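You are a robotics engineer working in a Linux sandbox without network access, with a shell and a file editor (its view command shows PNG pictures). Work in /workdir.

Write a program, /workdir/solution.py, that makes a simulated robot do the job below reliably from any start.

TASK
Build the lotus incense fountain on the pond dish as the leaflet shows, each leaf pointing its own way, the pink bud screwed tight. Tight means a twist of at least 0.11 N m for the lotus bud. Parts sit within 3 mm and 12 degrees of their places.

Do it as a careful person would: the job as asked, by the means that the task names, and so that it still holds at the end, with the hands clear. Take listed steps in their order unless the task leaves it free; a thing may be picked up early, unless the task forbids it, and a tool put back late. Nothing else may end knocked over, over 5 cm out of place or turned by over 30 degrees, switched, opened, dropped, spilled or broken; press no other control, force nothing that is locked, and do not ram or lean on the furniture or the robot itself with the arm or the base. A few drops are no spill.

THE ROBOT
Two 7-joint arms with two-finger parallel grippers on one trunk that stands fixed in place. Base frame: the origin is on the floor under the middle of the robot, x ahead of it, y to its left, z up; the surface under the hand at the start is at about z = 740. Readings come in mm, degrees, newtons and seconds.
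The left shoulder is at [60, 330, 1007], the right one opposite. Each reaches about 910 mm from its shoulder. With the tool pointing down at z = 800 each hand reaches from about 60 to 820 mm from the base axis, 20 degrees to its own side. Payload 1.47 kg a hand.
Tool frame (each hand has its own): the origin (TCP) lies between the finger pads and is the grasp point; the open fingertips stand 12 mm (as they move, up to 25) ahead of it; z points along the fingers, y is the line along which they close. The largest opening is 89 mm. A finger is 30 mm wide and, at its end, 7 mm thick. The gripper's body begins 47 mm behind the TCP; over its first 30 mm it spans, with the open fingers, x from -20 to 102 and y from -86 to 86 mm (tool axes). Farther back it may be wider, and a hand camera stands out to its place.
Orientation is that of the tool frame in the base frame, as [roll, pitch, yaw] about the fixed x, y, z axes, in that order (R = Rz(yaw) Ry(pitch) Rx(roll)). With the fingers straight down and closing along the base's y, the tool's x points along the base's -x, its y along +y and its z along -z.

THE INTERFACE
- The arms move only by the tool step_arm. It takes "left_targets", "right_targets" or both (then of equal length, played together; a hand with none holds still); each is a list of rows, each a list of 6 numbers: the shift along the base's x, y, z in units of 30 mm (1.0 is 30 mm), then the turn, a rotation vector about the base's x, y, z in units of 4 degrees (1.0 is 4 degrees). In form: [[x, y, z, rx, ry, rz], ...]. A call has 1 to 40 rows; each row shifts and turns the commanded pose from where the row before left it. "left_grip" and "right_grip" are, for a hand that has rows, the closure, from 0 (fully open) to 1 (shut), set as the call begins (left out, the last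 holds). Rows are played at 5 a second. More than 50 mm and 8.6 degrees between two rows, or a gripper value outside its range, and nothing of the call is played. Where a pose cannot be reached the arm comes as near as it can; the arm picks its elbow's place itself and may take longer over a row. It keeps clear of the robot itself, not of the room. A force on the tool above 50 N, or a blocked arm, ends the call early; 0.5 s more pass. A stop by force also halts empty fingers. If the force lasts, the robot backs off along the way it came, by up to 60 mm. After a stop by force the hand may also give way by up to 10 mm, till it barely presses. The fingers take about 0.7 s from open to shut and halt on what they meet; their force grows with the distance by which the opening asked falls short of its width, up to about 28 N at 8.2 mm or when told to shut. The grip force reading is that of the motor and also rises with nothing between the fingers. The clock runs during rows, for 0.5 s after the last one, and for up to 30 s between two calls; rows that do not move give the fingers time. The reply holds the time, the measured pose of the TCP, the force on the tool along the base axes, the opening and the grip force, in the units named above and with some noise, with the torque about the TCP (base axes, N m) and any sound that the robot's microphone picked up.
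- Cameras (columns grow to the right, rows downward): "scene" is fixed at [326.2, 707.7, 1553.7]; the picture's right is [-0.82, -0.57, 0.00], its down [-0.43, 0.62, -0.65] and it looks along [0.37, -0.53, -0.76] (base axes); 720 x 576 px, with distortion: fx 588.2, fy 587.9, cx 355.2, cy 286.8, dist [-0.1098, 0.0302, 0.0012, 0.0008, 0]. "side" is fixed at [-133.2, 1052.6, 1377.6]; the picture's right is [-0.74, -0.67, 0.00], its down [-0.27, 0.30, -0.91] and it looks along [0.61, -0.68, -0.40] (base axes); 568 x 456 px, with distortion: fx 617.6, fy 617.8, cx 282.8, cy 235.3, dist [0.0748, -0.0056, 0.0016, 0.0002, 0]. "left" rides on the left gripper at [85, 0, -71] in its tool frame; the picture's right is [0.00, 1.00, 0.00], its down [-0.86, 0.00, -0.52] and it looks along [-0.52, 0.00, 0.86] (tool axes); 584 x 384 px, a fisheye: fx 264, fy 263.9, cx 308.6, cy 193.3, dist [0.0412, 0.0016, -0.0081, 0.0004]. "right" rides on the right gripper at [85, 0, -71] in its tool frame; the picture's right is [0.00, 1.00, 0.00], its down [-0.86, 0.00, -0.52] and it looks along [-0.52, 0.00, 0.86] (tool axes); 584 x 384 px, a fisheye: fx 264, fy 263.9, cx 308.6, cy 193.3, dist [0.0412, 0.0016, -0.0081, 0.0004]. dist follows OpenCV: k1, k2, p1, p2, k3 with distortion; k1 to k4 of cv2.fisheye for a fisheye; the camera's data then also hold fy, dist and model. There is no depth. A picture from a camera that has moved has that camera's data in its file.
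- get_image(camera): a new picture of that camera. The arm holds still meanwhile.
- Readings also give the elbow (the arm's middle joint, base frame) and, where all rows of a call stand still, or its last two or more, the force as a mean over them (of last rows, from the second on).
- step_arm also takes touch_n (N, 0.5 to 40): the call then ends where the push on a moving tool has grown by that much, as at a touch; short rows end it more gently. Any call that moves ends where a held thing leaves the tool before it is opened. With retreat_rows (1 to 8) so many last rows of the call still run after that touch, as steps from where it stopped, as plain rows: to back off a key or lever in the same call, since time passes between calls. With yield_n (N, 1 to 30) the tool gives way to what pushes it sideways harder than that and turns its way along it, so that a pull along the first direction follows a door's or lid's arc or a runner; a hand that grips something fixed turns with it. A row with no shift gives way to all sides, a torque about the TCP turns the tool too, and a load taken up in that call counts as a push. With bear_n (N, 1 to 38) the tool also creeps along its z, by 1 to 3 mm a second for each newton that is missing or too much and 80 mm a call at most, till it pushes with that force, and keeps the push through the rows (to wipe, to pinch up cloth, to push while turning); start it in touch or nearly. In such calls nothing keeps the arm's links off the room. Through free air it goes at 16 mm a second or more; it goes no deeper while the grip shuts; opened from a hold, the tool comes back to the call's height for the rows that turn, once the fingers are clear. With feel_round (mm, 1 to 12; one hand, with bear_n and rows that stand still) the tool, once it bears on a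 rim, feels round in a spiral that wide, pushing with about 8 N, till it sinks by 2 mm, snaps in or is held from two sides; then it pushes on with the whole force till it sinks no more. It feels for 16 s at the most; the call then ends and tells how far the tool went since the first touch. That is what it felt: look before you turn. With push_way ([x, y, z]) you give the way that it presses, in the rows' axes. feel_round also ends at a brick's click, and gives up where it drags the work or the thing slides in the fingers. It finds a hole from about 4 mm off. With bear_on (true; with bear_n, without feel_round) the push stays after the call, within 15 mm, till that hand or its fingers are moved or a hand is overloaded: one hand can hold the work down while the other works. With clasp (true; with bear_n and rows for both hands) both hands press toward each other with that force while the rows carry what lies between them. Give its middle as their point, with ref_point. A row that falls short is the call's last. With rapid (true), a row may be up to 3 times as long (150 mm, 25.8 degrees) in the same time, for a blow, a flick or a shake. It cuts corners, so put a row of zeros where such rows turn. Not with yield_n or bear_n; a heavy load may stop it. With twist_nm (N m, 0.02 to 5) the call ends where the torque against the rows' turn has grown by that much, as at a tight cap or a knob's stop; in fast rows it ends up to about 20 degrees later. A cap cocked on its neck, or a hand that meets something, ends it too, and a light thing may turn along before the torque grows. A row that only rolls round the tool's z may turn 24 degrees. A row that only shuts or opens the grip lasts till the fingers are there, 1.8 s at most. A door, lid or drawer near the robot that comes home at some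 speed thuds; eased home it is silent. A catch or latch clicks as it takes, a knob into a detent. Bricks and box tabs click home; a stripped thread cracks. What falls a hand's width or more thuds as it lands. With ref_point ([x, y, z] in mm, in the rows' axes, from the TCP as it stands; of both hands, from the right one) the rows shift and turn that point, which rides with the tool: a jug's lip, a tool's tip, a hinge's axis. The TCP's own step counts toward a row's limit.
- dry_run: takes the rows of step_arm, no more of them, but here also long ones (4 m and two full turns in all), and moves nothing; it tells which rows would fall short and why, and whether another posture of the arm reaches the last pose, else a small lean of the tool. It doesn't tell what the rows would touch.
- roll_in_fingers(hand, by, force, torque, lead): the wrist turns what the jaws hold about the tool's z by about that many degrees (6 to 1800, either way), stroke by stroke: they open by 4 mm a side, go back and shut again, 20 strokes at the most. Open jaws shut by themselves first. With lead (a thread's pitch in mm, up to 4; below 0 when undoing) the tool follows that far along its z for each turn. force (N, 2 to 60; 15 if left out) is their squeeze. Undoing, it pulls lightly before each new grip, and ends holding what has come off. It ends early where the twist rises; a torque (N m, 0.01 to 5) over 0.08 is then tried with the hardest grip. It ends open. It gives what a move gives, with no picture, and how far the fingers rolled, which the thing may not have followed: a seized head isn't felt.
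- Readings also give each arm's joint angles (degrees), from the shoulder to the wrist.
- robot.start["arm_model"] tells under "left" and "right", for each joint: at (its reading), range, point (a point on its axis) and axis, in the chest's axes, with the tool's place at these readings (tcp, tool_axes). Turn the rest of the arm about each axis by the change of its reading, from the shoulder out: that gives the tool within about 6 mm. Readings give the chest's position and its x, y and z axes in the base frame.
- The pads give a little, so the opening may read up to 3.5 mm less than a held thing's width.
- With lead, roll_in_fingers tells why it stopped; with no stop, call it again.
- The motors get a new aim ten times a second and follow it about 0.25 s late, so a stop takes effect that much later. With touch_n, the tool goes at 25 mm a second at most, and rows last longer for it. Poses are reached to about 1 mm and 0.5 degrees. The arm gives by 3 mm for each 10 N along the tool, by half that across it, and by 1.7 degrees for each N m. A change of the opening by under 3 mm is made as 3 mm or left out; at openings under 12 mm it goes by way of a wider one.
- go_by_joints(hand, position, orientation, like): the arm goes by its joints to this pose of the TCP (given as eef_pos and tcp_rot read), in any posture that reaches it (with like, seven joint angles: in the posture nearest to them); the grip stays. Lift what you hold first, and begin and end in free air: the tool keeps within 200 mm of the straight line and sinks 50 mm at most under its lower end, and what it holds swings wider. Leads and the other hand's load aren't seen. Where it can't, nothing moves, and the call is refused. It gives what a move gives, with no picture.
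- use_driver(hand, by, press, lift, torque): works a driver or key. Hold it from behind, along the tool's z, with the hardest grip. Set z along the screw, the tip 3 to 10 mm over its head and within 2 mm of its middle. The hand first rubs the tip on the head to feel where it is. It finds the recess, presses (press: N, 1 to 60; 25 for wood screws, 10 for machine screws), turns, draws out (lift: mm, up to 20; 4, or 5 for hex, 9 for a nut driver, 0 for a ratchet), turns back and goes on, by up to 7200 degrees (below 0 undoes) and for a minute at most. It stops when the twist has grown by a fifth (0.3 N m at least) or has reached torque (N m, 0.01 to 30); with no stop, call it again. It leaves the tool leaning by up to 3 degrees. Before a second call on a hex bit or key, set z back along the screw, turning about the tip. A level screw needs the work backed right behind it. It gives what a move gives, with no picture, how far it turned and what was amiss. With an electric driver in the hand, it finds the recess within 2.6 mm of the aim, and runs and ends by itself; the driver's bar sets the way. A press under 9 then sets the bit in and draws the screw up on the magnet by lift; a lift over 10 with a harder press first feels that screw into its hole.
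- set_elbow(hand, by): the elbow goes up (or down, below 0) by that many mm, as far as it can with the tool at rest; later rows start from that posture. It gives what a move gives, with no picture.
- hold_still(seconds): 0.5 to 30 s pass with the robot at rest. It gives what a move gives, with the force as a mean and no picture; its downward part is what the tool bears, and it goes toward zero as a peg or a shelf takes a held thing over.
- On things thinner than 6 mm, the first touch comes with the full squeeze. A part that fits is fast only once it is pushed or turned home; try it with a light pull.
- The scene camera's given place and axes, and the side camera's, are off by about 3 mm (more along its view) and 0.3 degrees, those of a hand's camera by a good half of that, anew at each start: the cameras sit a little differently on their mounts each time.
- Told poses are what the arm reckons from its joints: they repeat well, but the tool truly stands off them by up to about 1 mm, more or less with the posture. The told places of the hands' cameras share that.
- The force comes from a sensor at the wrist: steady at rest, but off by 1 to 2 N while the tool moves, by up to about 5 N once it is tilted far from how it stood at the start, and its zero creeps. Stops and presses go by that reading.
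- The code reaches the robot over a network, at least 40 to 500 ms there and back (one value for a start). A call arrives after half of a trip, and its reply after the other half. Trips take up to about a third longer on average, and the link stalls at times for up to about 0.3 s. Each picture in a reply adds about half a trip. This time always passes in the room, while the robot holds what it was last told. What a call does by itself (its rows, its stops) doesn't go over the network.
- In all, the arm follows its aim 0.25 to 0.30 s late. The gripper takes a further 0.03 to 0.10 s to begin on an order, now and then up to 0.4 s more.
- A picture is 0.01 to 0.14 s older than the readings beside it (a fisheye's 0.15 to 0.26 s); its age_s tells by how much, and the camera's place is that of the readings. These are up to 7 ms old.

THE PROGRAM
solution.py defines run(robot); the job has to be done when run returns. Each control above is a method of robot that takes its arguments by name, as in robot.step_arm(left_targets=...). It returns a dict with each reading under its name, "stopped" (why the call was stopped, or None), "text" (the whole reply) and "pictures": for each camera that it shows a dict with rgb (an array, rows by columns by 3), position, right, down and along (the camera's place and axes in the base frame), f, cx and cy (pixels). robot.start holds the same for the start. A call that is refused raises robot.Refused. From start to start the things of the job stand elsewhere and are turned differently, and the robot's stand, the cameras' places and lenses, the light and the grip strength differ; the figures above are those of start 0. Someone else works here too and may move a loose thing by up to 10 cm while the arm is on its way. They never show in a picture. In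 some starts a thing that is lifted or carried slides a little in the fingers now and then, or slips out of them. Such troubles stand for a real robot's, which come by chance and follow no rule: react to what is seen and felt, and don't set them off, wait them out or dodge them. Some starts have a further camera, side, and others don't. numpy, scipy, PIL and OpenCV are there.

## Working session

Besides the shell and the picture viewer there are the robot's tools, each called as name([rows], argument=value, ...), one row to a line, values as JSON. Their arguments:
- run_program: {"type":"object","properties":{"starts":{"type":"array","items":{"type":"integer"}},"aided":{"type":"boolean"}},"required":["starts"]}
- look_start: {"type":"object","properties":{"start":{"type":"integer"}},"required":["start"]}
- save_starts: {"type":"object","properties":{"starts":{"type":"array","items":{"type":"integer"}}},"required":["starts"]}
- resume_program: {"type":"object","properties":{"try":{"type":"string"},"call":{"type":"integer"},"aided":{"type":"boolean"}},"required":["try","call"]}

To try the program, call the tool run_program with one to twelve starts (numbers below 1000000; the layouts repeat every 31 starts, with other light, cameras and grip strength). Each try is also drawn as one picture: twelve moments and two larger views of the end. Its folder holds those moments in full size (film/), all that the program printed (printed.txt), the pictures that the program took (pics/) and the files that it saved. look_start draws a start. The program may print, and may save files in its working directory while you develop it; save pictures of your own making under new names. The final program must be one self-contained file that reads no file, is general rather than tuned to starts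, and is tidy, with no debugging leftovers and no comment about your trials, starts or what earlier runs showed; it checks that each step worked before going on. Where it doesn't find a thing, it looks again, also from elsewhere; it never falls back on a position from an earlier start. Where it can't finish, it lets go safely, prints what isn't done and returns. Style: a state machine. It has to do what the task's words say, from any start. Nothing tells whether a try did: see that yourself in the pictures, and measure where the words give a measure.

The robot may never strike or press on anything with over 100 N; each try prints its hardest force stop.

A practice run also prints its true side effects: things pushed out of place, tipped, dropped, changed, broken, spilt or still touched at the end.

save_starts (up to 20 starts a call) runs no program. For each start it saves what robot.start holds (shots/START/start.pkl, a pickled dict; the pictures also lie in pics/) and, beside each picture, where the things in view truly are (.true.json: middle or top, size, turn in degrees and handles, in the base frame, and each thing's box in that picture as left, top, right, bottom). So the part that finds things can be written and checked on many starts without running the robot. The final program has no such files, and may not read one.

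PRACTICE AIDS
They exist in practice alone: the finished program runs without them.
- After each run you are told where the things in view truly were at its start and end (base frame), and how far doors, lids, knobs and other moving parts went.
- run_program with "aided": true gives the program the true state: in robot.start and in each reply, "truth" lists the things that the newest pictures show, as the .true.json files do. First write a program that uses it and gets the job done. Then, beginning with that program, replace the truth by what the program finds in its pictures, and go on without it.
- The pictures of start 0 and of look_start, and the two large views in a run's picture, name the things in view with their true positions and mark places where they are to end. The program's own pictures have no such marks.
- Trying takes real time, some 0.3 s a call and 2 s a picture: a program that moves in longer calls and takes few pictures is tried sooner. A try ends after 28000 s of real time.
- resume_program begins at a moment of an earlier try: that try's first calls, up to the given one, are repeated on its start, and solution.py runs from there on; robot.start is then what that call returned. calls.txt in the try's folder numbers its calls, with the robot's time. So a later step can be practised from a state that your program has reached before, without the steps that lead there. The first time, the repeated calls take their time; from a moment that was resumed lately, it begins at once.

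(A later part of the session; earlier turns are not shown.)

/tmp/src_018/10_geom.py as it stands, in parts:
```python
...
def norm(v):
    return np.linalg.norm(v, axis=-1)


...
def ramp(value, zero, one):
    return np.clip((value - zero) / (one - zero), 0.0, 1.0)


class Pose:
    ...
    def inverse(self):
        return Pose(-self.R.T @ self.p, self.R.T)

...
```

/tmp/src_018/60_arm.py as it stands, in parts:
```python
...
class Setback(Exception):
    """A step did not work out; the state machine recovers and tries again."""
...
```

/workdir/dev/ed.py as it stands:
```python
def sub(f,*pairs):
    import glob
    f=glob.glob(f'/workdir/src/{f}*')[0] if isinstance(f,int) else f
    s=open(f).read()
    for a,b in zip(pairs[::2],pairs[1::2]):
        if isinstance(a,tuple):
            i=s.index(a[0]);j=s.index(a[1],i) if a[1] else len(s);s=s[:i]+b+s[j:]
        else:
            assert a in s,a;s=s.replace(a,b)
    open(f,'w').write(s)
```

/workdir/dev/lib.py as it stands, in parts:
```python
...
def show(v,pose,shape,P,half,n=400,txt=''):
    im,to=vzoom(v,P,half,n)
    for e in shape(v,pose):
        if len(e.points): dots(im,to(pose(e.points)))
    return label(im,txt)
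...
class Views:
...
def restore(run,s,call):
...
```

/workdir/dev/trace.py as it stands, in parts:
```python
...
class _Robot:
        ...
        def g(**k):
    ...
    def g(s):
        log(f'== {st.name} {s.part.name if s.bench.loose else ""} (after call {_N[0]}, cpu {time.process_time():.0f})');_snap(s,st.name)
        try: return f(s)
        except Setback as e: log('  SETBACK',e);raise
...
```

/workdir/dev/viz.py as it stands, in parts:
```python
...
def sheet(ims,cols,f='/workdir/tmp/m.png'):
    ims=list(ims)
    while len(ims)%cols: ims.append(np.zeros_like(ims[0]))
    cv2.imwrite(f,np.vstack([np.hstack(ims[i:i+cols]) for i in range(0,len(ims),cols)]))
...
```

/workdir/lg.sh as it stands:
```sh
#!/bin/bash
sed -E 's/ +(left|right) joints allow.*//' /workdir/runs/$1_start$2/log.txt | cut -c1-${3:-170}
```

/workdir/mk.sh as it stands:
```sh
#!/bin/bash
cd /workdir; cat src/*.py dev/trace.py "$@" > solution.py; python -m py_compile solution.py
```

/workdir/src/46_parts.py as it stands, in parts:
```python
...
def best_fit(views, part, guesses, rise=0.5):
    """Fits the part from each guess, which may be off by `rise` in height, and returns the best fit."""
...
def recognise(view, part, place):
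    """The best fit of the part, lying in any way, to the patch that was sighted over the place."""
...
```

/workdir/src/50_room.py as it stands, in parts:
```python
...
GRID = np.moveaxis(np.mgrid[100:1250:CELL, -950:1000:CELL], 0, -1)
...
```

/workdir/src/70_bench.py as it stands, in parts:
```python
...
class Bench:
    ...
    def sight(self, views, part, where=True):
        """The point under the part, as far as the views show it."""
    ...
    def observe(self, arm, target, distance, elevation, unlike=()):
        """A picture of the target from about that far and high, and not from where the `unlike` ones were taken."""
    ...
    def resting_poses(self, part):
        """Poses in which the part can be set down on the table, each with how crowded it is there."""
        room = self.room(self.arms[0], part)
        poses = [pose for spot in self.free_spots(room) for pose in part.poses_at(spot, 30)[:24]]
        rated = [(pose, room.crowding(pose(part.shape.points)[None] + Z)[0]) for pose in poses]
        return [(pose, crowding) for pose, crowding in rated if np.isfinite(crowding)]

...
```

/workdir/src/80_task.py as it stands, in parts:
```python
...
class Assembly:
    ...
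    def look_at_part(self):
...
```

run_program(starts=[20,21,22,25], aided=true)

```text
start 20: the program ran to its end; ended at 1032 s after 494 calls; force stops 0; side effects: none; picture: runs/022_start20/film.png
truly, at the start (base frame, mm): pond frog middle [399.0, -33.0, 762.0], turned -144.0 degrees; red bead middle [394.0, -169.0, 748.0], turned 131.0 degrees; green lotus leaf middle [690.0, 205.0, 753.0], turned 118.0 degrees; black bead middle [459.0, -30.0, 748.0], turned -49.0 degrees; yellow lotus leaf middle [443.0, -367.0, 753.0], turned 103.0 degrees; blue bead middle [740.0, 8.0, 748.0], turned -71.0 degrees; white lotus leaf middle [466.0, 135.0, 753.0], turned 92.0 degrees; lotus bud middle [618.0, 67.0, 754.0], turned 50.0 degrees; pond dish middle [610.0, -80.0, 828.0], turned -90.0 degrees; mould collar middle [660.0, 440.0, 754.0], turned -90.0 degrees
truly, at the end (base frame, mm): pond frog middle [565.0, -110.0, 778.0], turned -91.0 degrees; red bead middle [611.0, -80.0, 779.0], turned -47.0 degrees; green lotus leaf middle [610.0, -47.0, 800.0], turned 90.0 degrees; black bead middle [611.0, -80.0, 823.0], turned -19.0 degrees; yellow lotus leaf middle [637.0, -80.0, 844.0], turned 0.0 degrees; blue bead middle [610.0, -79.0, 867.0], turned -126.0 degrees; white lotus leaf middle [610.0, -102.0, 889.0], turned -89.0 degrees; lotus bud middle [610.0, -80.0, 927.0], turned 18.0 degrees; pond dish middle [610.0, -80.0, 828.0], turned -90.0 degrees; leaflet middle [877.0, -61.0, 873.0], turned -88.0 degrees; blue hoop middle [545.0, 545.0, 746.0], turned -90.0 degrees; mould collar middle [660.0, 440.0, 754.0], turned -90.0 degrees
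CARRY: test drop
The frog is in its place.
CARRY: test drop
The red bead is in its place.
CARRY: test drop
The green leaf is in its place.
CARRY: test drop
The black bead is in its place.
CARRY: test drop
The yellow leaf is in its place.
CARRY: test drop
The blue bead is in its place.
CARRY: test drop
The white leaf is in its place.
CARRY: test drop

start 21: the program ran to its end; ended at 1167 s after 582 calls; force stops 0; side effects: none; picture: runs/022_start21/film.png
truly, at the start (base frame, mm): pond frog middle [510.0, -11.0, 762.0], turned 10.0 degrees; red bead middle [762.0, -337.0, 748.0], turned 114.0 degrees; green lotus leaf middle [509.0, 200.0, 753.0], turned -17.0 degrees; black bead middle [828.0, 186.0, 748.0], turned 78.0 degrees; yellow lotus leaf middle [666.0, -335.0, 753.0], turned -44.0 degrees; blue bead middle [428.0, -57.0, 748.0], turned 38.0 degrees; white lotus leaf middle [672.0, 169.0, 753.0], turned 174.0 degrees; lotus bud middle [660.0, 274.0, 754.0], turned 156.0 degrees; pond dish middle [660.0, -30.0, 828.0], turned -90.0 degrees; blue hoop middle [595.0, 595.0, 746.0], turned -90.0 degrees; mould foot middle [640.0, 790.0, 756.0], turned -90.0 degrees; leaflet middle [925.0, -72.0, 873.0], turned -92.0 degrees
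truly, at the end (base frame, mm): pond frog middle [612.0, -60.0, 778.0], turned -92.0 degrees; red bead middle [659.0, -29.0, 779.0], turned 61.0 degrees; green lotus leaf middle [660.0, 3.0, 800.0], turned 89.0 degrees; black bead middle [660.0, -30.0, 823.0], turned 112.0 degrees; yellow lotus leaf middle [687.0, -30.0, 844.0], turned 0.0 degrees; blue bead middle [660.0, -29.0, 867.0], turned -63.0 degrees; white lotus leaf middle [660.0, -52.0, 888.0], turned -90.0 degrees; lotus bud middle [660.0, -30.0, 927.0], turned -84.0 degrees; pond dish middle [660.0, -30.0, 828.0], turned -90.0 degrees; leaflet middle [925.0, -72.0, 873.0], turned -92.0 degrees
CARRY: test drop
The frog is in its place.
CARRY: test drop
The red bead is in its place.
CARRY: test drop
The green leaf is in its place.
CARRY: test drop
The black bead is in its place.
CARRY: test drop
The yellow leaf is in its place.
CARRY: test drop
The blue bead is in its place.
GRASP: the white leaf has slipped out of the fingers
CARRY: test drop
The white leaf is in its place.
CARRY: test drop

start 22: the program ran to its end; ended at 452 s after 221 calls; force stops 0; side effects: none; picture: runs/022_start22/film.png
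truly, at the start (base frame, mm): pond frog middle [731.0, -254.0, 762.0], turned -98.0 degrees; red bead middle [513.0, -326.0, 748.0], turned -15.0 degrees; green lotus leaf middle [769.0, 273.0, 753.0], turned 56.0 degrees; black bead middle [653.0, 197.0, 748.0], turned -55.0 degrees; yellow lotus leaf middle [797.0, -373.0, 753.0], turned -45.0 degrees; blue bead middle [581.0, -263.0, 748.0], turned 3.0 degrees; white lotus leaf middle [531.0, 174.0, 753.0], turned -152.0 degrees; lotus bud middle [481.0, 13.0, 754.0], turned -20.0 degrees; pond dish middle [660.0, -80.0, 828.0], turned -90.0 degrees
truly, at the end (base frame, mm): pond frog middle [751.0, -261.0, 757.0], turned -49.0 degrees; red bead middle [513.0, -326.0, 748.0], turned -15.0 degrees; green lotus leaf middle [769.0, 273.0, 753.0], turned 56.0 degrees; black bead middle [653.0, 197.0, 748.0], turned -55.0 degrees; yellow lotus leaf middle [797.0, -373.0, 753.0], turned -45.0 degrees; blue bead middle [581.0, -263.0, 748.0], turned 3.0 degrees; white lotus leaf middle [531.0, 174.0, 753.0], turned -152.0 degrees; lotus bud middle [481.0, 13.0, 754.0], turned -20.0 degrees; blue hoop middle [595.0, 545.0, 746.0], turned -90.0 degrees
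CARRY: test drop
INSPECT: the frog is not where it was sighted
INSPECT: the frog is not where it was sighted
INSPECT: the frog is not where it was sighted
INSPECT: the frog is not where it was sighted
INSPECT: the frog is not where it was sighted
INSPECT: the frog is not where it was sighted
INSPECT: the frog is not where it was sighted
INSPECT: the frog is not where it was sighted
INSPECT: the frog is not where it was sighted
Not done: the frog is not in its place.
Not done: the red bead is not in its place.
Not done: the green leaf is not in its place.
Not done: the black bead is not in its place.
Not done: the yellow leaf is not in its place.
Not done: the blue bead is not in its place.
Not done: the white leaf is not in its place.
Not done: the bud is not screwed tight.

start 25: the program ran to its end; ended at 1228 s after 534 calls; force stops 0; side effects: none; picture: runs/022_start25/film.png
truly, at the start (base frame, mm): pond frog middle [613.0, -97.0, 762.0], turned -69.0 degrees; red bead middle [573.0, -151.0, 748.0], turned -97.0 degrees; green lotus leaf middle [484.0, 285.0, 753.0], turned -53.0 degrees; black bead middle [632.0, 452.0, 748.0], turned -89.0 degrees; yellow lotus leaf middle [428.0, 41.0, 753.0], turned -169.0 degrees; blue bead middle [703.0, -110.0, 748.0], turned 143.0 degrees; white lotus leaf middle [669.0, 289.0, 753.0], turned 146.0 degrees; lotus bud middle [601.0, 372.0, 754.0], turned 4.0 degrees; pond dish middle [610.0, 70.0, 828.0], turned -90.0 degrees; mould collar middle [660.0, 590.0, 754.0], turned -90.0 degrees; blue hoop middle [545.0, 695.0, 746.0], turned -90.0 degrees
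truly, at the end (base frame, mm): pond frog middle [565.0, 40.0, 778.0], turned -90.0 degrees; red bead middle [610.0, 70.0, 779.0], turned -88.0 degrees; green lotus leaf middle [610.0, 103.0, 800.0], turned 90.0 degrees; black bead middle [611.0, 70.0, 823.0], turned 26.0 degrees; yellow lotus leaf middle [637.0, 70.0, 844.0], turned 0.0 degrees; blue bead middle [610.0, 70.0, 867.0], turned -42.0 degrees; white lotus leaf middle [611.0, 48.0, 889.0], turned -90.0 degrees; lotus bud middle [610.0, 70.0, 927.0], turned -74.0 degrees; pond dish middle [610.0, 70.0, 828.0], turned -90.0 degrees; leaflet middle [885.0, 72.0, 873.0], turned -90.0 degrees
CARRY: test drop
GRASP: the frog has moved
INSPECT: no hand can take the frog where it lies
The frog is in its place.
GRASP: the red bead has moved
CARRY: test drop
The red bead is in its place.
CARRY: test drop
The green leaf is in its place.
CARRY: test drop
The black bead is in its place.
CARRY: test drop
The yellow leaf is in its place.
CARRY: test drop
The blue bead is in its place.
CARRY: test drop
The white leaf is in its place.
CARRY: test drop
```

```bash
cd /workdir && ./lg.sh 022 22 150 | awk '/DROPPED/{c++} c==1' | grep -v "step\|RECOVER\|truth" | head -24 | cut -c1-100; ./lg.sh 022 25 150 | awk '/DROPPED/{c++} c==1' | grep -v "step\|go_b\|RECOVER" | head -42
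```

```text
DROPPED
== SEARCH frog (after call 56, cpu 23)
   #57 t126 go_b r p [389.6, -320.1, 1049.7] F [-0.4, 0.0, 0.2] T [0.0, -0.04, -0.01] gap 88.9 q [  
== INSPECT frog (after call 61, cpu 28)
   #62 t134 go_b r p [745.0, -243.6, 859.6] F [0.0, 0.3, 0.0] T [-0.06, 0.01, 0.0] gap 88.9 q [  4  
  recognise [31] frog sup 0.35 [ 753.6  -260.89  756.06] yaw 132.8 tilt 90.0
   #64 t140 go_b r p [728.0, -279.6, 827.0] F [-0.4, 0.1, 0.3] T [-0.02, -0.05, 0.0] gap 88.9 q [ 4 
   #66 t146 go_b r p [771.5, -277.0, 860.1] F [-0.4, 0.0, 0.0] T [0.0, -0.05, 0.01] gap 88.9 q [   8
  recognise [33] frog sup 0.48 [ 735.37 -277.37  755.87] yaw 130.4 tilt 90.0
   #68 t151 go_b r p [769.6, -255.8, 859.8] F [-0.1, 0.1, 0.2] T [-0.04, 0.0, -0.01] gap 88.9 q [   
  recognise [34] frog sup 0.46 [ 735.15 -276.77  756.33] yaw -50.7 tilt 90.0
  SETBACK the frog is not where it was sighted
== SEARCH frog (after call 72, cpu 39)
   #73 t164 go_b r p [389.5, -319.8, 1049.8] F [-0.1, 0.2, 0.2] T [-0.05, -0.01, -0.01] gap 88.9 q [
== INSPECT frog (after call 77, cpu 44)
   #78 t175 go_b l p [472.6, 33.3, 827.5] F [-0.1, 0.2, -0.2] T [-0.03, -0.03, 0.01] gap 88.9 q [ 33
   #80 t179 go_b l p [468.2, -11.7, 859.8] F [0.0, -0.1, -0.4] T [0.01, 0.02, -0.01] gap 88.9 q [35 
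  recognise [40] frog sup 0.24 [462.18  12.5  756.39] yaw 86.3 tilt 90.0
   #82 t185 go_b l p [509.3, -6.6, 860.5] F [-0.2, 0.2, -0.4] T [-0.05, -0.04, -0.01] gap 88.9 q [ 3
  SETBACK the frog is not where it was sighted
== SEARCH frog (after call 86, cpu 48)
   #87 t191 go_b l p [389.8, 320.2, 1049.9] F [0.1, 0.1, -0.3] T [-0.01, 0.0, -0.02] gap 88.9 q [  0
   #92 t199 go_b r p [632.8, -133.8, 911.2] F [0.3, 0.5, 0.0] T [-0.09, 0.04, -0.01] gap 88.9 q [ 14
== INSPECT frog (after call 93, cpu 53)
DROPPED
== SEARCH frog (after call 57, cpu 23)
   #59 truth left [740.0, -233.0, 757.0] 141.0 90 [739.0, 775.0]
== INSPECT frog (after call 62, cpu 28)
   #64 truth right [750.0, -222.0, 757.0] 140.0 90 [739.0, 775.0]
  recognise [31] frog sup 0.60 [ 764.68 -205.78  757.04] yaw -36.9 tilt 90.0
  plan 9.87 right lean -60 32.8 [ 727.5 -255.   740. ] yaw -90.0 tilt 0.0
== GRASP frog (after call 64, cpu 61)
   #67 truth right [783.0, -184.0, 757.0] 138.0 90 [739.0, 775.0]
  fit follow_part [32] x [-0.95 -2.58 -0.48 -0.26] sup 0.12 [ 763.86 -208.46  756.56] yaw -37.2 tilt 90.0
  SETBACK the frog has moved
== SEARCH frog (after call 70, cpu 61)
   #73 truth right [791.0, -175.0, 757.0] 138.0 90 [739.0, 775.0]
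== INSPECT frog (after call 75, cpu 66)
   #77 truth right [800.0, -165.0, 757.0] 136.0 90 [739.0, 775.0]
  recognise [37] frog sup 0.45 [ 813.45 -146.77  756.88] yaw -35.9 tilt 90.0
   #80 truth right [807.0, -164.0, 757.0] -42.0 90 [737.0, 777.0]
  recognise [38] frog sup 0.60 [ 807.17 -142.37  756.06] yaw 174.8 tilt 90.0
  SETBACK no hand can take the frog where it lies
== SEARCH frog (after call 83, cpu 99)
   #86 truth right [807.0, -164.0, 757.0] -42.0 90 [737.0, 777.0]
== INSPECT frog (after call 88, cpu 103)
   #90 truth right [807.0, -164.0, 757.0] -42.0 90 [737.0, 777.0]
  recognise [43] frog sup 0.37 [ 817.78 -148.78  756.31] yaw -32.6 tilt 90.0
   #92 truth right [807.0, -164.0, 757.0] -42.0 90 [737.0, 777.0]
  recognise [44] frog sup 0.50 [ 820.01 -147.5   755.98] yaw 142.5 tilt 90.0
  plan 10.80 right lean 45 32.8 [ 727.5 -255.   740. ] yaw -90.0 tilt 0.0
== GRASP frog (after call 92, cpu 136)
   #96 truth right [807.0, -164.0, 757.0] -42.0 90 [737.0, 777.0]
  fit follow_part [45] x [-1.68 -1.35  0.05 -0.05] sup 0.44 [ 818.35 -148.86  756.03] yaw 142.4 tilt 90.0
  fit follow_part [44, 45] x [-0.34 -0.89 -0.19  0.81] sup 0.48 [ 819.3  -148.1   755.79] yaw 143.3 tilt 90.0
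   #98 truth right [807.0, -164.0, 757.0] -42.0 90 [737.0, 777.0]
  fit follow_part [46] x [-1.74  0.49  0.11  2.74] sup 0.31 [ 816.28 -146.69  755.91] yaw 146.0 tilt 90.0
  fit follow_part [44, 45, 46] x [-0.02 -0.6  -0.05  1.18] sup 0.39 [ 818.74 -148.31  755.74] yaw 144.5 tilt 90.0
== SET_ASIDE frog (after call 100, cpu 136)
   #103 truth right [728.0, -255.0, 831.0] -110.0 4 [808.0, 855.0]
  fit fit_from [47] x [-0.18 -0.58 -3.92 -0.24] sup 0.44 [ 727.91 -254.02  810.64] yaw -90.3 tilt 4.1
  fit fit_from [47] x [ 0.03  0.   -0.    0.  ] sup 0.43 [ 727.49 -255.16  810.02] yaw -90.1 tilt 0.2
  lower to -6.0 stopped at 1.6
== INSPECT frog (after call 108, cpu 137)
   #110 truth right [727.0, -254.0, 762.0] -110.0 0 [740.0, 784.0]
  recognise [48] frog sup 0.67 [ 728.1  -255.2   739.77] yaw 159.4 tilt 0.0
```

```bash
cd /workdir && cat > tmp/e.py <<'E'
import sys;sys.path.insert(0,'dev')
from ed import sub
sub(80,('    def look_at_part','    # ---- taking'),'''    def look_at_part(self):
        """Looks from one side after another, till the pictures that show the part agree on its pose."""
        bench, part = self.bench, self.part
        taken, views, guesses = [], [], []
        for _ in range(4):
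            view = bench.observe(self.arm, part.place + part.middle[2] * Z, 140 + part.radius, 55, taken)
            place = bench.sight([view], part, norm(GRID - part.place[:2]) < 130)
            if place is not None and norm((place - part.place)[:2]) > 45:
                part.place, taken, views, guesses = place, [], [], []
                continue
            taken.append(view)
            support = 0.0
            if place is not None:
                views.append(view)
                guesses.append(recognise(view, part, place).pose)
                pose, _, support = best_fit(views, part, guesses)
                part.place = np.r_[pose(part.middle)[:2], place[2]] if support > 0.3 else place
                if support > part.likeness - 0.07 * min(len(views) - 1, 2):
                    self.views, self.pose = views, pose
                    return
            if len(taken) > 1 + len(views) or len(views) > 1 and support < 0.22:
                break
        raise Setback(f"the {part.name} is not where it was sighted")

''','part.missing_from += [sighted, part.place]','part.missing_from = part.missing_from[-4:] + [sighted, part.place]')
sub(70,'where * np.where(norm(GRID - part.place[:2]) < 110, 1.0, 0.6)','where * (1 - 0.4 * ramp(norm(GRID - part.place[:2]), 30, 160))',
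'''        for stopover, crowding in self.resting_poses(part) if best.cost > 10 else []:
''','''        for stopover, crowding in self.resting_poses(part):
            if best.cost < (12 if best.stopover else 10):
                break
''')
E
python tmp/e.py; cat > tmp/a.py <<'E'
import sys;sys.path.insert(0,'dev')
from lib import *
V=Views('022',22);A=restore('022',22,61);p=A.part;print(p.place);g=[];vs=[];ims=[]
for i in (31,32,33,34):
    pl=A.bench.sight([V[i]],p,norm(GRID-p.place[:2])<130);vs.append(V[i]);f=recognise(V[i],p,pl);g.append(f.pose);j=best_fit(vs,p,g);print(pl,f.support,j.support,j.pose(22*Z),j.pose.axis)
for v in vs: ims.append(show(v,j.pose,p.shape,j.pose(22*Z),45,300))
sheet(ims,4)
E
python tmp/a.py
```

```text
[ 732.25 -256.07  740.  ]
[ 727.5 -277.5  740. ] 0.34513274336283184 0.34513274336283184 [ 737.09 -275.2   755.96] [-0.76 -0.65  0.  ]
[ 762.5 -262.5  740. ] 0.3879310344827586 0.31048387096774194 [ 751.78 -262.46  756.4 ] [0.74 0.67 0.  ]
[ 755.  -247.5  740. ] 0.48091603053435117 0.3753280839895013 [ 751.85 -262.63  756.33] [0.75 0.66 0.  ]
[ 750. -250.  740.] 0.4608695652173913 0.396 [ 751.75 -262.79  756.51] [0.76 0.64 0.  ]
```

View /workdir/tmp/m.png

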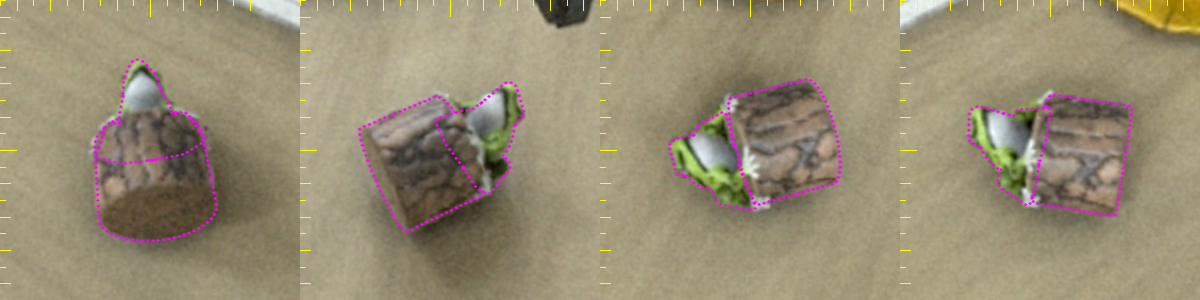

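```bash
cd /workdir && cat > tmp/e.py <<'E'
import sys;sys.path.insert(0,'dev')
from ed import sub
sub(44,'''        outline = []
        for i, (cloud, hue)''','''        outline, from_above = [], pose.inverse(view.camera.p)[2] > self.solids[0][0][:, 2].max()
        for i, (cloud, hue)''','if (k > i or k < i and other_hue is hue) and len(edges.points):','if k != i and ((k > i) == from_above or other_hue is hue) and len(edges.points):')
E
python tmp/e.py; python tmp/a.py; python dev/t_drop.py 6 frog | head -4; ./mk.sh
```

```text
[ 732.25 -256.07  740.  ]
[ 727.5 -277.5  740. ] 0.34513274336283184 0.34513274336283184 [ 737.09 -275.2   755.96] [-0.76 -0.65  0.  ]
[ 762.5 -262.5  740. ] 0.4778761061946903 0.46153846153846156 [ 751.58 -262.6   756.8 ] [0.76 0.65 0.  ]
[ 755.  -247.5  740. ] 0.48091603053435117 0.47293447293447294 [ 751.81 -262.6   756.48] [0.76 0.65 0.  ]
[ 750. -250.  740.] 0.5486725663716814 0.4817987152034261 [ 751.78 -262.72  756.57] [0.77 0.64 0.  ]
20 frog 90 0.57/0.18 e2 t90 b2 | 0.71/0.22 e1 t90 b360 | 0.59/0.24 e2 t90 b2
21 frog 90 0.54/0.22 e1 t90 b133 | 0.53/0.20 e2 t90 b133 | 0.66/0.23 e1 t90 b132
22 frog 90 0.52/0.25 e2 t90 b26 | 0.60/0.25 e1 t90 b26 | 0.53/0.30 e2 t90 b25
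17 frog 90 0.62/0.18 e2 t90 b66 | 0.49/0.22 e2 t90 b68 | 0.67/0.28 e4 t90 b76 | 0.60/0.23 e1 t90 b66
```

run_program(starts=[17,26,27,28,29,30,7,23], aided=true)

```text
start 17: the program ran to its end; ended at 904 s after 432 calls; force stops 0; side effects: none; picture: runs/023_start17/film.png
truly, at the start (base frame, mm): pond frog middle [705.0, -255.0, 762.0], turned 158.0 degrees; red bead middle [468.0, -147.0, 748.0], turned 158.0 degrees; green lotus leaf middle [476.0, 46.0, 753.0], turned 13.0 degrees; black bead middle [635.0, 283.0, 748.0], turned -55.0 degrees; yellow lotus leaf middle [729.0, -371.0, 753.0], turned 80.0 degrees; blue bead middle [533.0, -55.0, 748.0], turned -64.0 degrees; white lotus leaf middle [745.0, 142.0, 753.0], turned -22.0 degrees; lotus bud middle [547.0, 149.0, 754.0], turned 121.0 degrees; pond dish middle [660.0, -80.0, 828.0], turned -90.0 degrees
truly, at the end (base frame, mm): pond frog middle [614.0, -110.0, 778.0], turned -91.0 degrees; green lotus leaf middle [661.0, -47.0, 800.0], turned 89.0 degrees; black bead middle [660.0, -80.0, 822.0], turned -145.0 degrees; yellow lotus leaf middle [687.0, -80.0, 844.0], turned 0.0 degrees; blue bead middle [661.0, -80.0, 866.0], turned -75.0 degrees; white lotus leaf middle [659.0, -102.0, 888.0], turned -91.0 degrees; lotus bud middle [660.0, -80.0, 921.0], turned 89.0 degrees; blue hoop middle [595.0, 545.0, 746.0], turned -90.0 degrees
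The frog is in its place.
The red bead is in its place.
The green leaf is in its place.
The black bead is in its place.
The yellow leaf is in its place.
The blue bead is in its place.
The white leaf is in its place.
The bud bears a twist of 0.15 N m.
The bud is in its place.

start 26: the program ran to its end; ended at 1072 s after 498 calls; force stops 0; side effects: none; picture: runs/023_start26/film.png
truly, at the start (base frame, mm): pond frog middle [752.0, -273.0, 762.0], turned 34.0 degrees; red bead middle [718.0, -196.0, 748.0], turned 79.0 degrees; green lotus leaf middle [553.0, 40.0, 753.0], turned 16.0 degrees; black bead middle [550.0, 402.0, 748.0], turned -75.0 degrees; yellow lotus leaf middle [523.0, -144.0, 753.0], turned -172.0 degrees; blue bead middle [634.0, -268.0, 748.0], turned -62.0 degrees; white lotus leaf middle [690.0, 224.0, 753.0], turned -173.0 degrees; lotus bud middle [775.0, 273.0, 754.0], turned 74.0 degrees
truly, at the end (base frame, mm): pond frog middle [713.0, -9.0, 778.0], turned -91.0 degrees; red bead middle [760.0, 21.0, 778.0], turned 66.0 degrees; green lotus leaf middle [760.0, 53.0, 800.0], turned 89.0 degrees; black bead middle [760.0, 21.0, 822.0], turned -147.0 degrees; yellow lotus leaf middle [786.0, 20.0, 844.0], turned -1.0 degrees; blue bead middle [759.0, 20.0, 866.0], turned -77.0 degrees; white lotus leaf middle [759.0, -1.0, 888.0], turned -91.0 degrees; lotus bud middle [760.0, 20.0, 921.0], turned 50.0 degrees
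GRASP: the frog has moved
The frog is in its place.
The red bead is in its place.
The green leaf is in its place.
The black bead is in its place.
The yellow leaf is in its place.
The blue bead is in its place.
The white leaf is in its place.
The bud bears a twist of 0.20 N m.
The bud is in its place.

start 27: the program ran to its end; ended at 1237 s after 554 calls; force stops 0; side effects: none; picture: runs/023_start27/film.png
truly, at the start (base frame, mm): pond frog middle [731.0, -124.0, 762.0], turned 140.0 degrees; red bead middle [628.0, -55.0, 748.0], turned -174.0 degrees; green lotus leaf middle [555.0, 292.0, 753.0], turned 24.0 degrees; black bead middle [492.0, 101.0, 748.0], turned 180.0 degrees; yellow lotus leaf middle [737.0, -280.0, 753.0], turned 173.0 degrees; blue bead middle [787.0, 217.0, 748.0], turned -50.0 degrees; white lotus leaf middle [751.0, 335.0, 753.0], turned -131.0 degrees; lotus bud middle [696.0, 444.0, 754.0], turned 77.0 degrees
truly, at the end (base frame, mm): pond frog middle [664.0, 39.0, 778.0], turned -90.0 degrees; red bead middle [710.0, 71.0, 778.0], turned -156.0 degrees; green lotus leaf middle [711.0, 103.0, 800.0], turned 89.0 degrees; black bead middle [710.0, 71.0, 822.0], turned 128.0 degrees; yellow lotus leaf middle [737.0, 69.0, 844.0], turned -2.0 degrees; blue bead middle [710.0, 71.0, 866.0], turned -65.0 degrees; white lotus leaf middle [709.0, 48.0, 888.0], turned -91.0 degrees; lotus bud middle [710.0, 70.0, 921.0], turned 50.0 degrees
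GRASP: the frog has moved
The frog is in its place.
The red bead is in its place.
The green leaf is in its place.
The black bead is in its place.
GRASP: the yellow leaf has slipped out of the fingers
GRASP: the yellow leaf has slipped out of the fingers
The yellow leaf is in its place.
The blue bead is in its place.
The white leaf is in its place.
The bud bears a twist of 0.17 N m.
The bud is in its place.

start 28: the program ran to its end; ended at 1071 s after 461 calls; force stops 0; side effects: none; picture: runs/023_start28/film.png
truly, at the start (base frame, mm): pond frog middle [679.0, -284.0, 762.0], turned -12.0 degrees; red bead middle [469.0, -75.0, 748.0], turned 169.0 degrees; green lotus leaf middle [486.0, 117.0, 753.0], turned 46.0 degrees; black bead middle [624.0, 246.0, 748.0], turned -25.0 degrees; yellow lotus leaf middle [448.0, -268.0, 753.0], turned 41.0 degrees; blue bead middle [570.0, -253.0, 748.0], turned -14.0 degrees; white lotus leaf middle [700.0, 198.0, 753.0], turned -85.0 degrees; lotus bud middle [647.0, 329.0, 754.0], turned -136.0 degrees; pond dish middle [610.0, -80.0, 828.0], turned -90.0 degrees
truly, at the end (base frame, mm): pond frog middle [564.0, -109.0, 778.0], turned -91.0 degrees; green lotus leaf middle [611.0, -48.0, 800.0], turned 89.0 degrees; black bead middle [610.0, -80.0, 822.0], turned -115.0 degrees; yellow lotus leaf middle [637.0, -80.0, 844.0], turned -1.0 degrees; blue bead middle [610.0, -80.0, 866.0], turned -9.0 degrees; white lotus leaf middle [609.0, -102.0, 888.0], turned -91.0 degrees; lotus bud middle [610.0, -80.0, 921.0], turned 27.0 degrees; blue hoop middle [545.0, 545.0, 746.0], turned -90.0 degrees; mould collar middle [660.0, 440.0, 754.0], turned -90.0 degrees; pond dish middle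 [610.0, -80.0, 828.0], turned -90.0 degrees
The frog is in its place.
The red bead is in its place.
The green leaf is in its place.
The black bead is in its place.
The yellow leaf is in its place.
The blue bead is in its place.
The white leaf is in its place.
The bud bears a twist of 0.17 N m.
The bud is in its place.

start 29: the program ran to its end; ended at 847 s after 445 calls; force stops 0; side effects: none; picture: runs/023_start29/film.png
truly, at the start (base frame, mm): pond frog middle [387.0, 61.0, 762.0], turned -35.0 degrees; red bead middle [647.0, -264.0, 748.0], turned 130.0 degrees; green lotus leaf middle [538.0, 207.0, 754.0], turned 79.0 degrees; black bead middle [791.0, 299.0, 748.0], turned 123.0 degrees; yellow lotus leaf middle [473.0, -307.0, 753.0], turned 62.0 degrees; blue bead middle [712.0, -165.0, 748.0], turned -122.0 degrees; white lotus leaf middle [705.0, 134.0, 753.0], turned -120.0 degrees; lotus bud middle [324.0, 67.0, 754.0], turned 69.0 degrees; pond dish middle [610.0, -30.0, 828.0], turned -90.0 degrees; mould collar middle [660.0, 490.0, 754.0], turned -90.0 degrees; blue hoop middle [545.0, 595.0, 746.0], turned -90.0 degrees
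truly, at the end (base frame, mm): pond frog middle [564.0, -59.0, 778.0], turned -89.0 degrees; green lotus leaf middle [611.0, 3.0, 800.0], turned 89.0 degrees; black bead middle [611.0, -30.0, 822.0], turned 73.0 degrees; yellow lotus leaf middle [637.0, -30.0, 844.0], turned -1.0 degrees; blue bead middle [610.0, -29.0, 866.0], turned -104.0 degrees; white lotus leaf middle [609.0, -52.0, 888.0], turned -91.0 degrees; lotus bud middle [610.0, -30.0, 921.0], turned 31.0 degrees; mould collar middle [660.0, 490.0, 754.0], turned -90.0 degrees; blue hoop middle [545.0, 595.0, 746.0], turned -90.0 degrees
The frog is in its place.
The red bead is in its place.
The green leaf is in its place.
The black bead is in its place.
The yellow leaf is in its place.
The blue bead is in its place.
The white leaf is in its place.
The bud bears a twist of 0.16 N m.
The bud is in its place.

start 30: the program ran to its end; ended at 946 s after 437 calls; force stops 0; side effects: none; picture: runs/023_start30/film.png
truly, at the start (base frame, mm): pond frog middle [584.0, -65.0, 762.0], turned 110.0 degrees; red bead middle [714.0, -59.0, 748.0], turned -42.0 degrees; green lotus leaf middle [461.0, 286.0, 753.0], turned -38.0 degrees; black bead middle [605.0, 298.0, 748.0], turned -137.0 degrees; yellow lotus leaf middle [600.0, -201.0, 753.0], turned -150.0 degrees; blue bead middle [447.0, 151.0, 748.0], turned 94.0 degrees; white lotus leaf middle [706.0, 282.0, 753.0], turned -176.0 degrees; lotus bud middle [616.0, 379.0, 754.0], turned -171.0 degrees; pond dish middle [610.0, 70.0, 828.0], turned -90.0 degrees
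truly, at the end (base frame, mm): pond frog middle [563.0, 40.0, 778.0], turned -90.0 degrees; red bead middle [610.0, 70.0, 778.0], turned -8.0 degrees; green lotus leaf middle [611.0, 103.0, 800.0], turned 89.0 degrees; black bead middle [609.0, 71.0, 822.0], turned 174.0 degrees; yellow lotus leaf middle [637.0, 70.0, 844.0], turned -1.0 degrees; blue bead middle [609.0, 71.0, 866.0], turned 128.0 degrees; white lotus leaf middle [609.0, 48.0, 888.0], turned -91.0 degrees; lotus bud middle [610.0, 70.0, 921.0], turned 15.0 degrees; pond dish middle [610.0, 70.0, 828.0], turned -90.0 degrees
The frog is in its place.
The red bead is in its place.
The green leaf is in its place.
The black bead is in its place.
The yellow leaf is in its place.
The blue bead is in its place.
The white leaf is in its place.
The bud bears a twist of 0.19 N m.
The bud is in its place.

start 7: the program ran to its end; ended at 1026 s after 418 calls; force stops 0; side effects: none; picture: runs/023_start7/film.png
truly, at the start (base frame, mm): pond frog middle [592.0, -148.0, 762.0], turned -127.0 degrees; red bead middle [495.0, -141.0, 748.0], turned -144.0 degrees; green lotus leaf middle [487.0, 266.0, 753.0], turned -128.0 degrees; black bead middle [603.0, 338.0, 748.0], turned 107.0 degrees; yellow lotus leaf middle [585.0, -281.0, 753.0], turned -109.0 degrees; blue bead middle [365.0, -183.0, 748.0], turned -47.0 degrees; white lotus leaf middle [617.0, 224.0, 753.0], turned 103.0 degrees; lotus bud middle [699.0, 243.0, 754.0], turned 144.0 degrees; pond dish middle [610.0, 20.0, 828.0], turned -90.0 degrees
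truly, at the end (base frame, mm): pond frog middle [563.0, -10.0, 778.0], turned -91.0 degrees; red bead middle [610.0, 21.0, 778.0], turned 173.0 degrees; green lotus leaf middle [610.0, 52.0, 800.0], turned 89.0 degrees; black bead middle [610.0, 21.0, 822.0], turned 121.0 degrees; yellow lotus leaf middle [636.0, 20.0, 844.0], turned -1.0 degrees; blue bead middle [610.0, 21.0, 866.0], turned -85.0 degrees; white lotus leaf middle [609.0, -2.0, 888.0], turned -91.0 degrees; lotus bud middle [610.0, 20.0, 921.0], turned 22.0 degrees
The frog is in its place.
The red bead is in its place.
The green leaf is in its place.
The black bead is in its place.
The yellow leaf is in its place.
The blue bead is in its place.
The white leaf is in its place.
The bud bears a twist of 0.20 N m.
The bud is in its place.

start 23: the program ran to its end; ended at 899 s after 461 calls; force stops 0; side effects: none; picture: runs/023_start23/film.png
truly, at the start (base frame, mm): pond frog middle [626.0, -283.0, 762.0], turned -126.0 degrees; red bead middle [613.0, -202.0, 748.0], turned -154.0 degrees; green lotus leaf middle [452.0, 220.0, 753.0], turned -7.0 degrees; black bead middle [539.0, 109.0, 748.0], turned -167.0 degrees; yellow lotus leaf middle [503.0, -208.0, 753.0], turned -137.0 degrees; blue bead middle [482.0, 33.0, 748.0], turned 98.0 degrees; white lotus leaf middle [672.0, 210.0, 753.0], turned -3.0 degrees; lotus bud middle [593.0, 397.0, 754.0], turned 129.0 degrees; pond dish middle [610.0, -30.0, 828.0], turned -90.0 degrees
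truly, at the end (base frame, mm): pond frog middle [564.0, -60.0, 778.0], turned -90.0 degrees; green lotus leaf middle [611.0, 3.0, 800.0], turned 88.0 degrees; black bead middle [611.0, -29.0, 822.0], turned -172.0 degrees; yellow lotus leaf middle [637.0, -30.0, 844.0], turned 0.0 degrees; blue bead middle [609.0, -29.0, 866.0], turned 99.0 degrees; white lotus leaf middle [609.0, -51.0, 888.0], turned -91.0 degrees; lotus bud middle [610.0, -29.0, 921.0], turned 34.0 degrees; mould collar middle [660.0, 490.0, 754.0], turned -90.0 degrees; blue hoop middle [545.0, 595.0, 746.0], turned -90.0 degrees
The frog is in its place.
The red bead is in its place.
The green leaf is in its place.
GRASP: the black bead has moved
The black bead is in its place.
The yellow leaf is in its place.
The blue bead is in its place.
The white leaf is in its place.
The bud bears a twist of 0.16 N m.
The bud is in its place.
```

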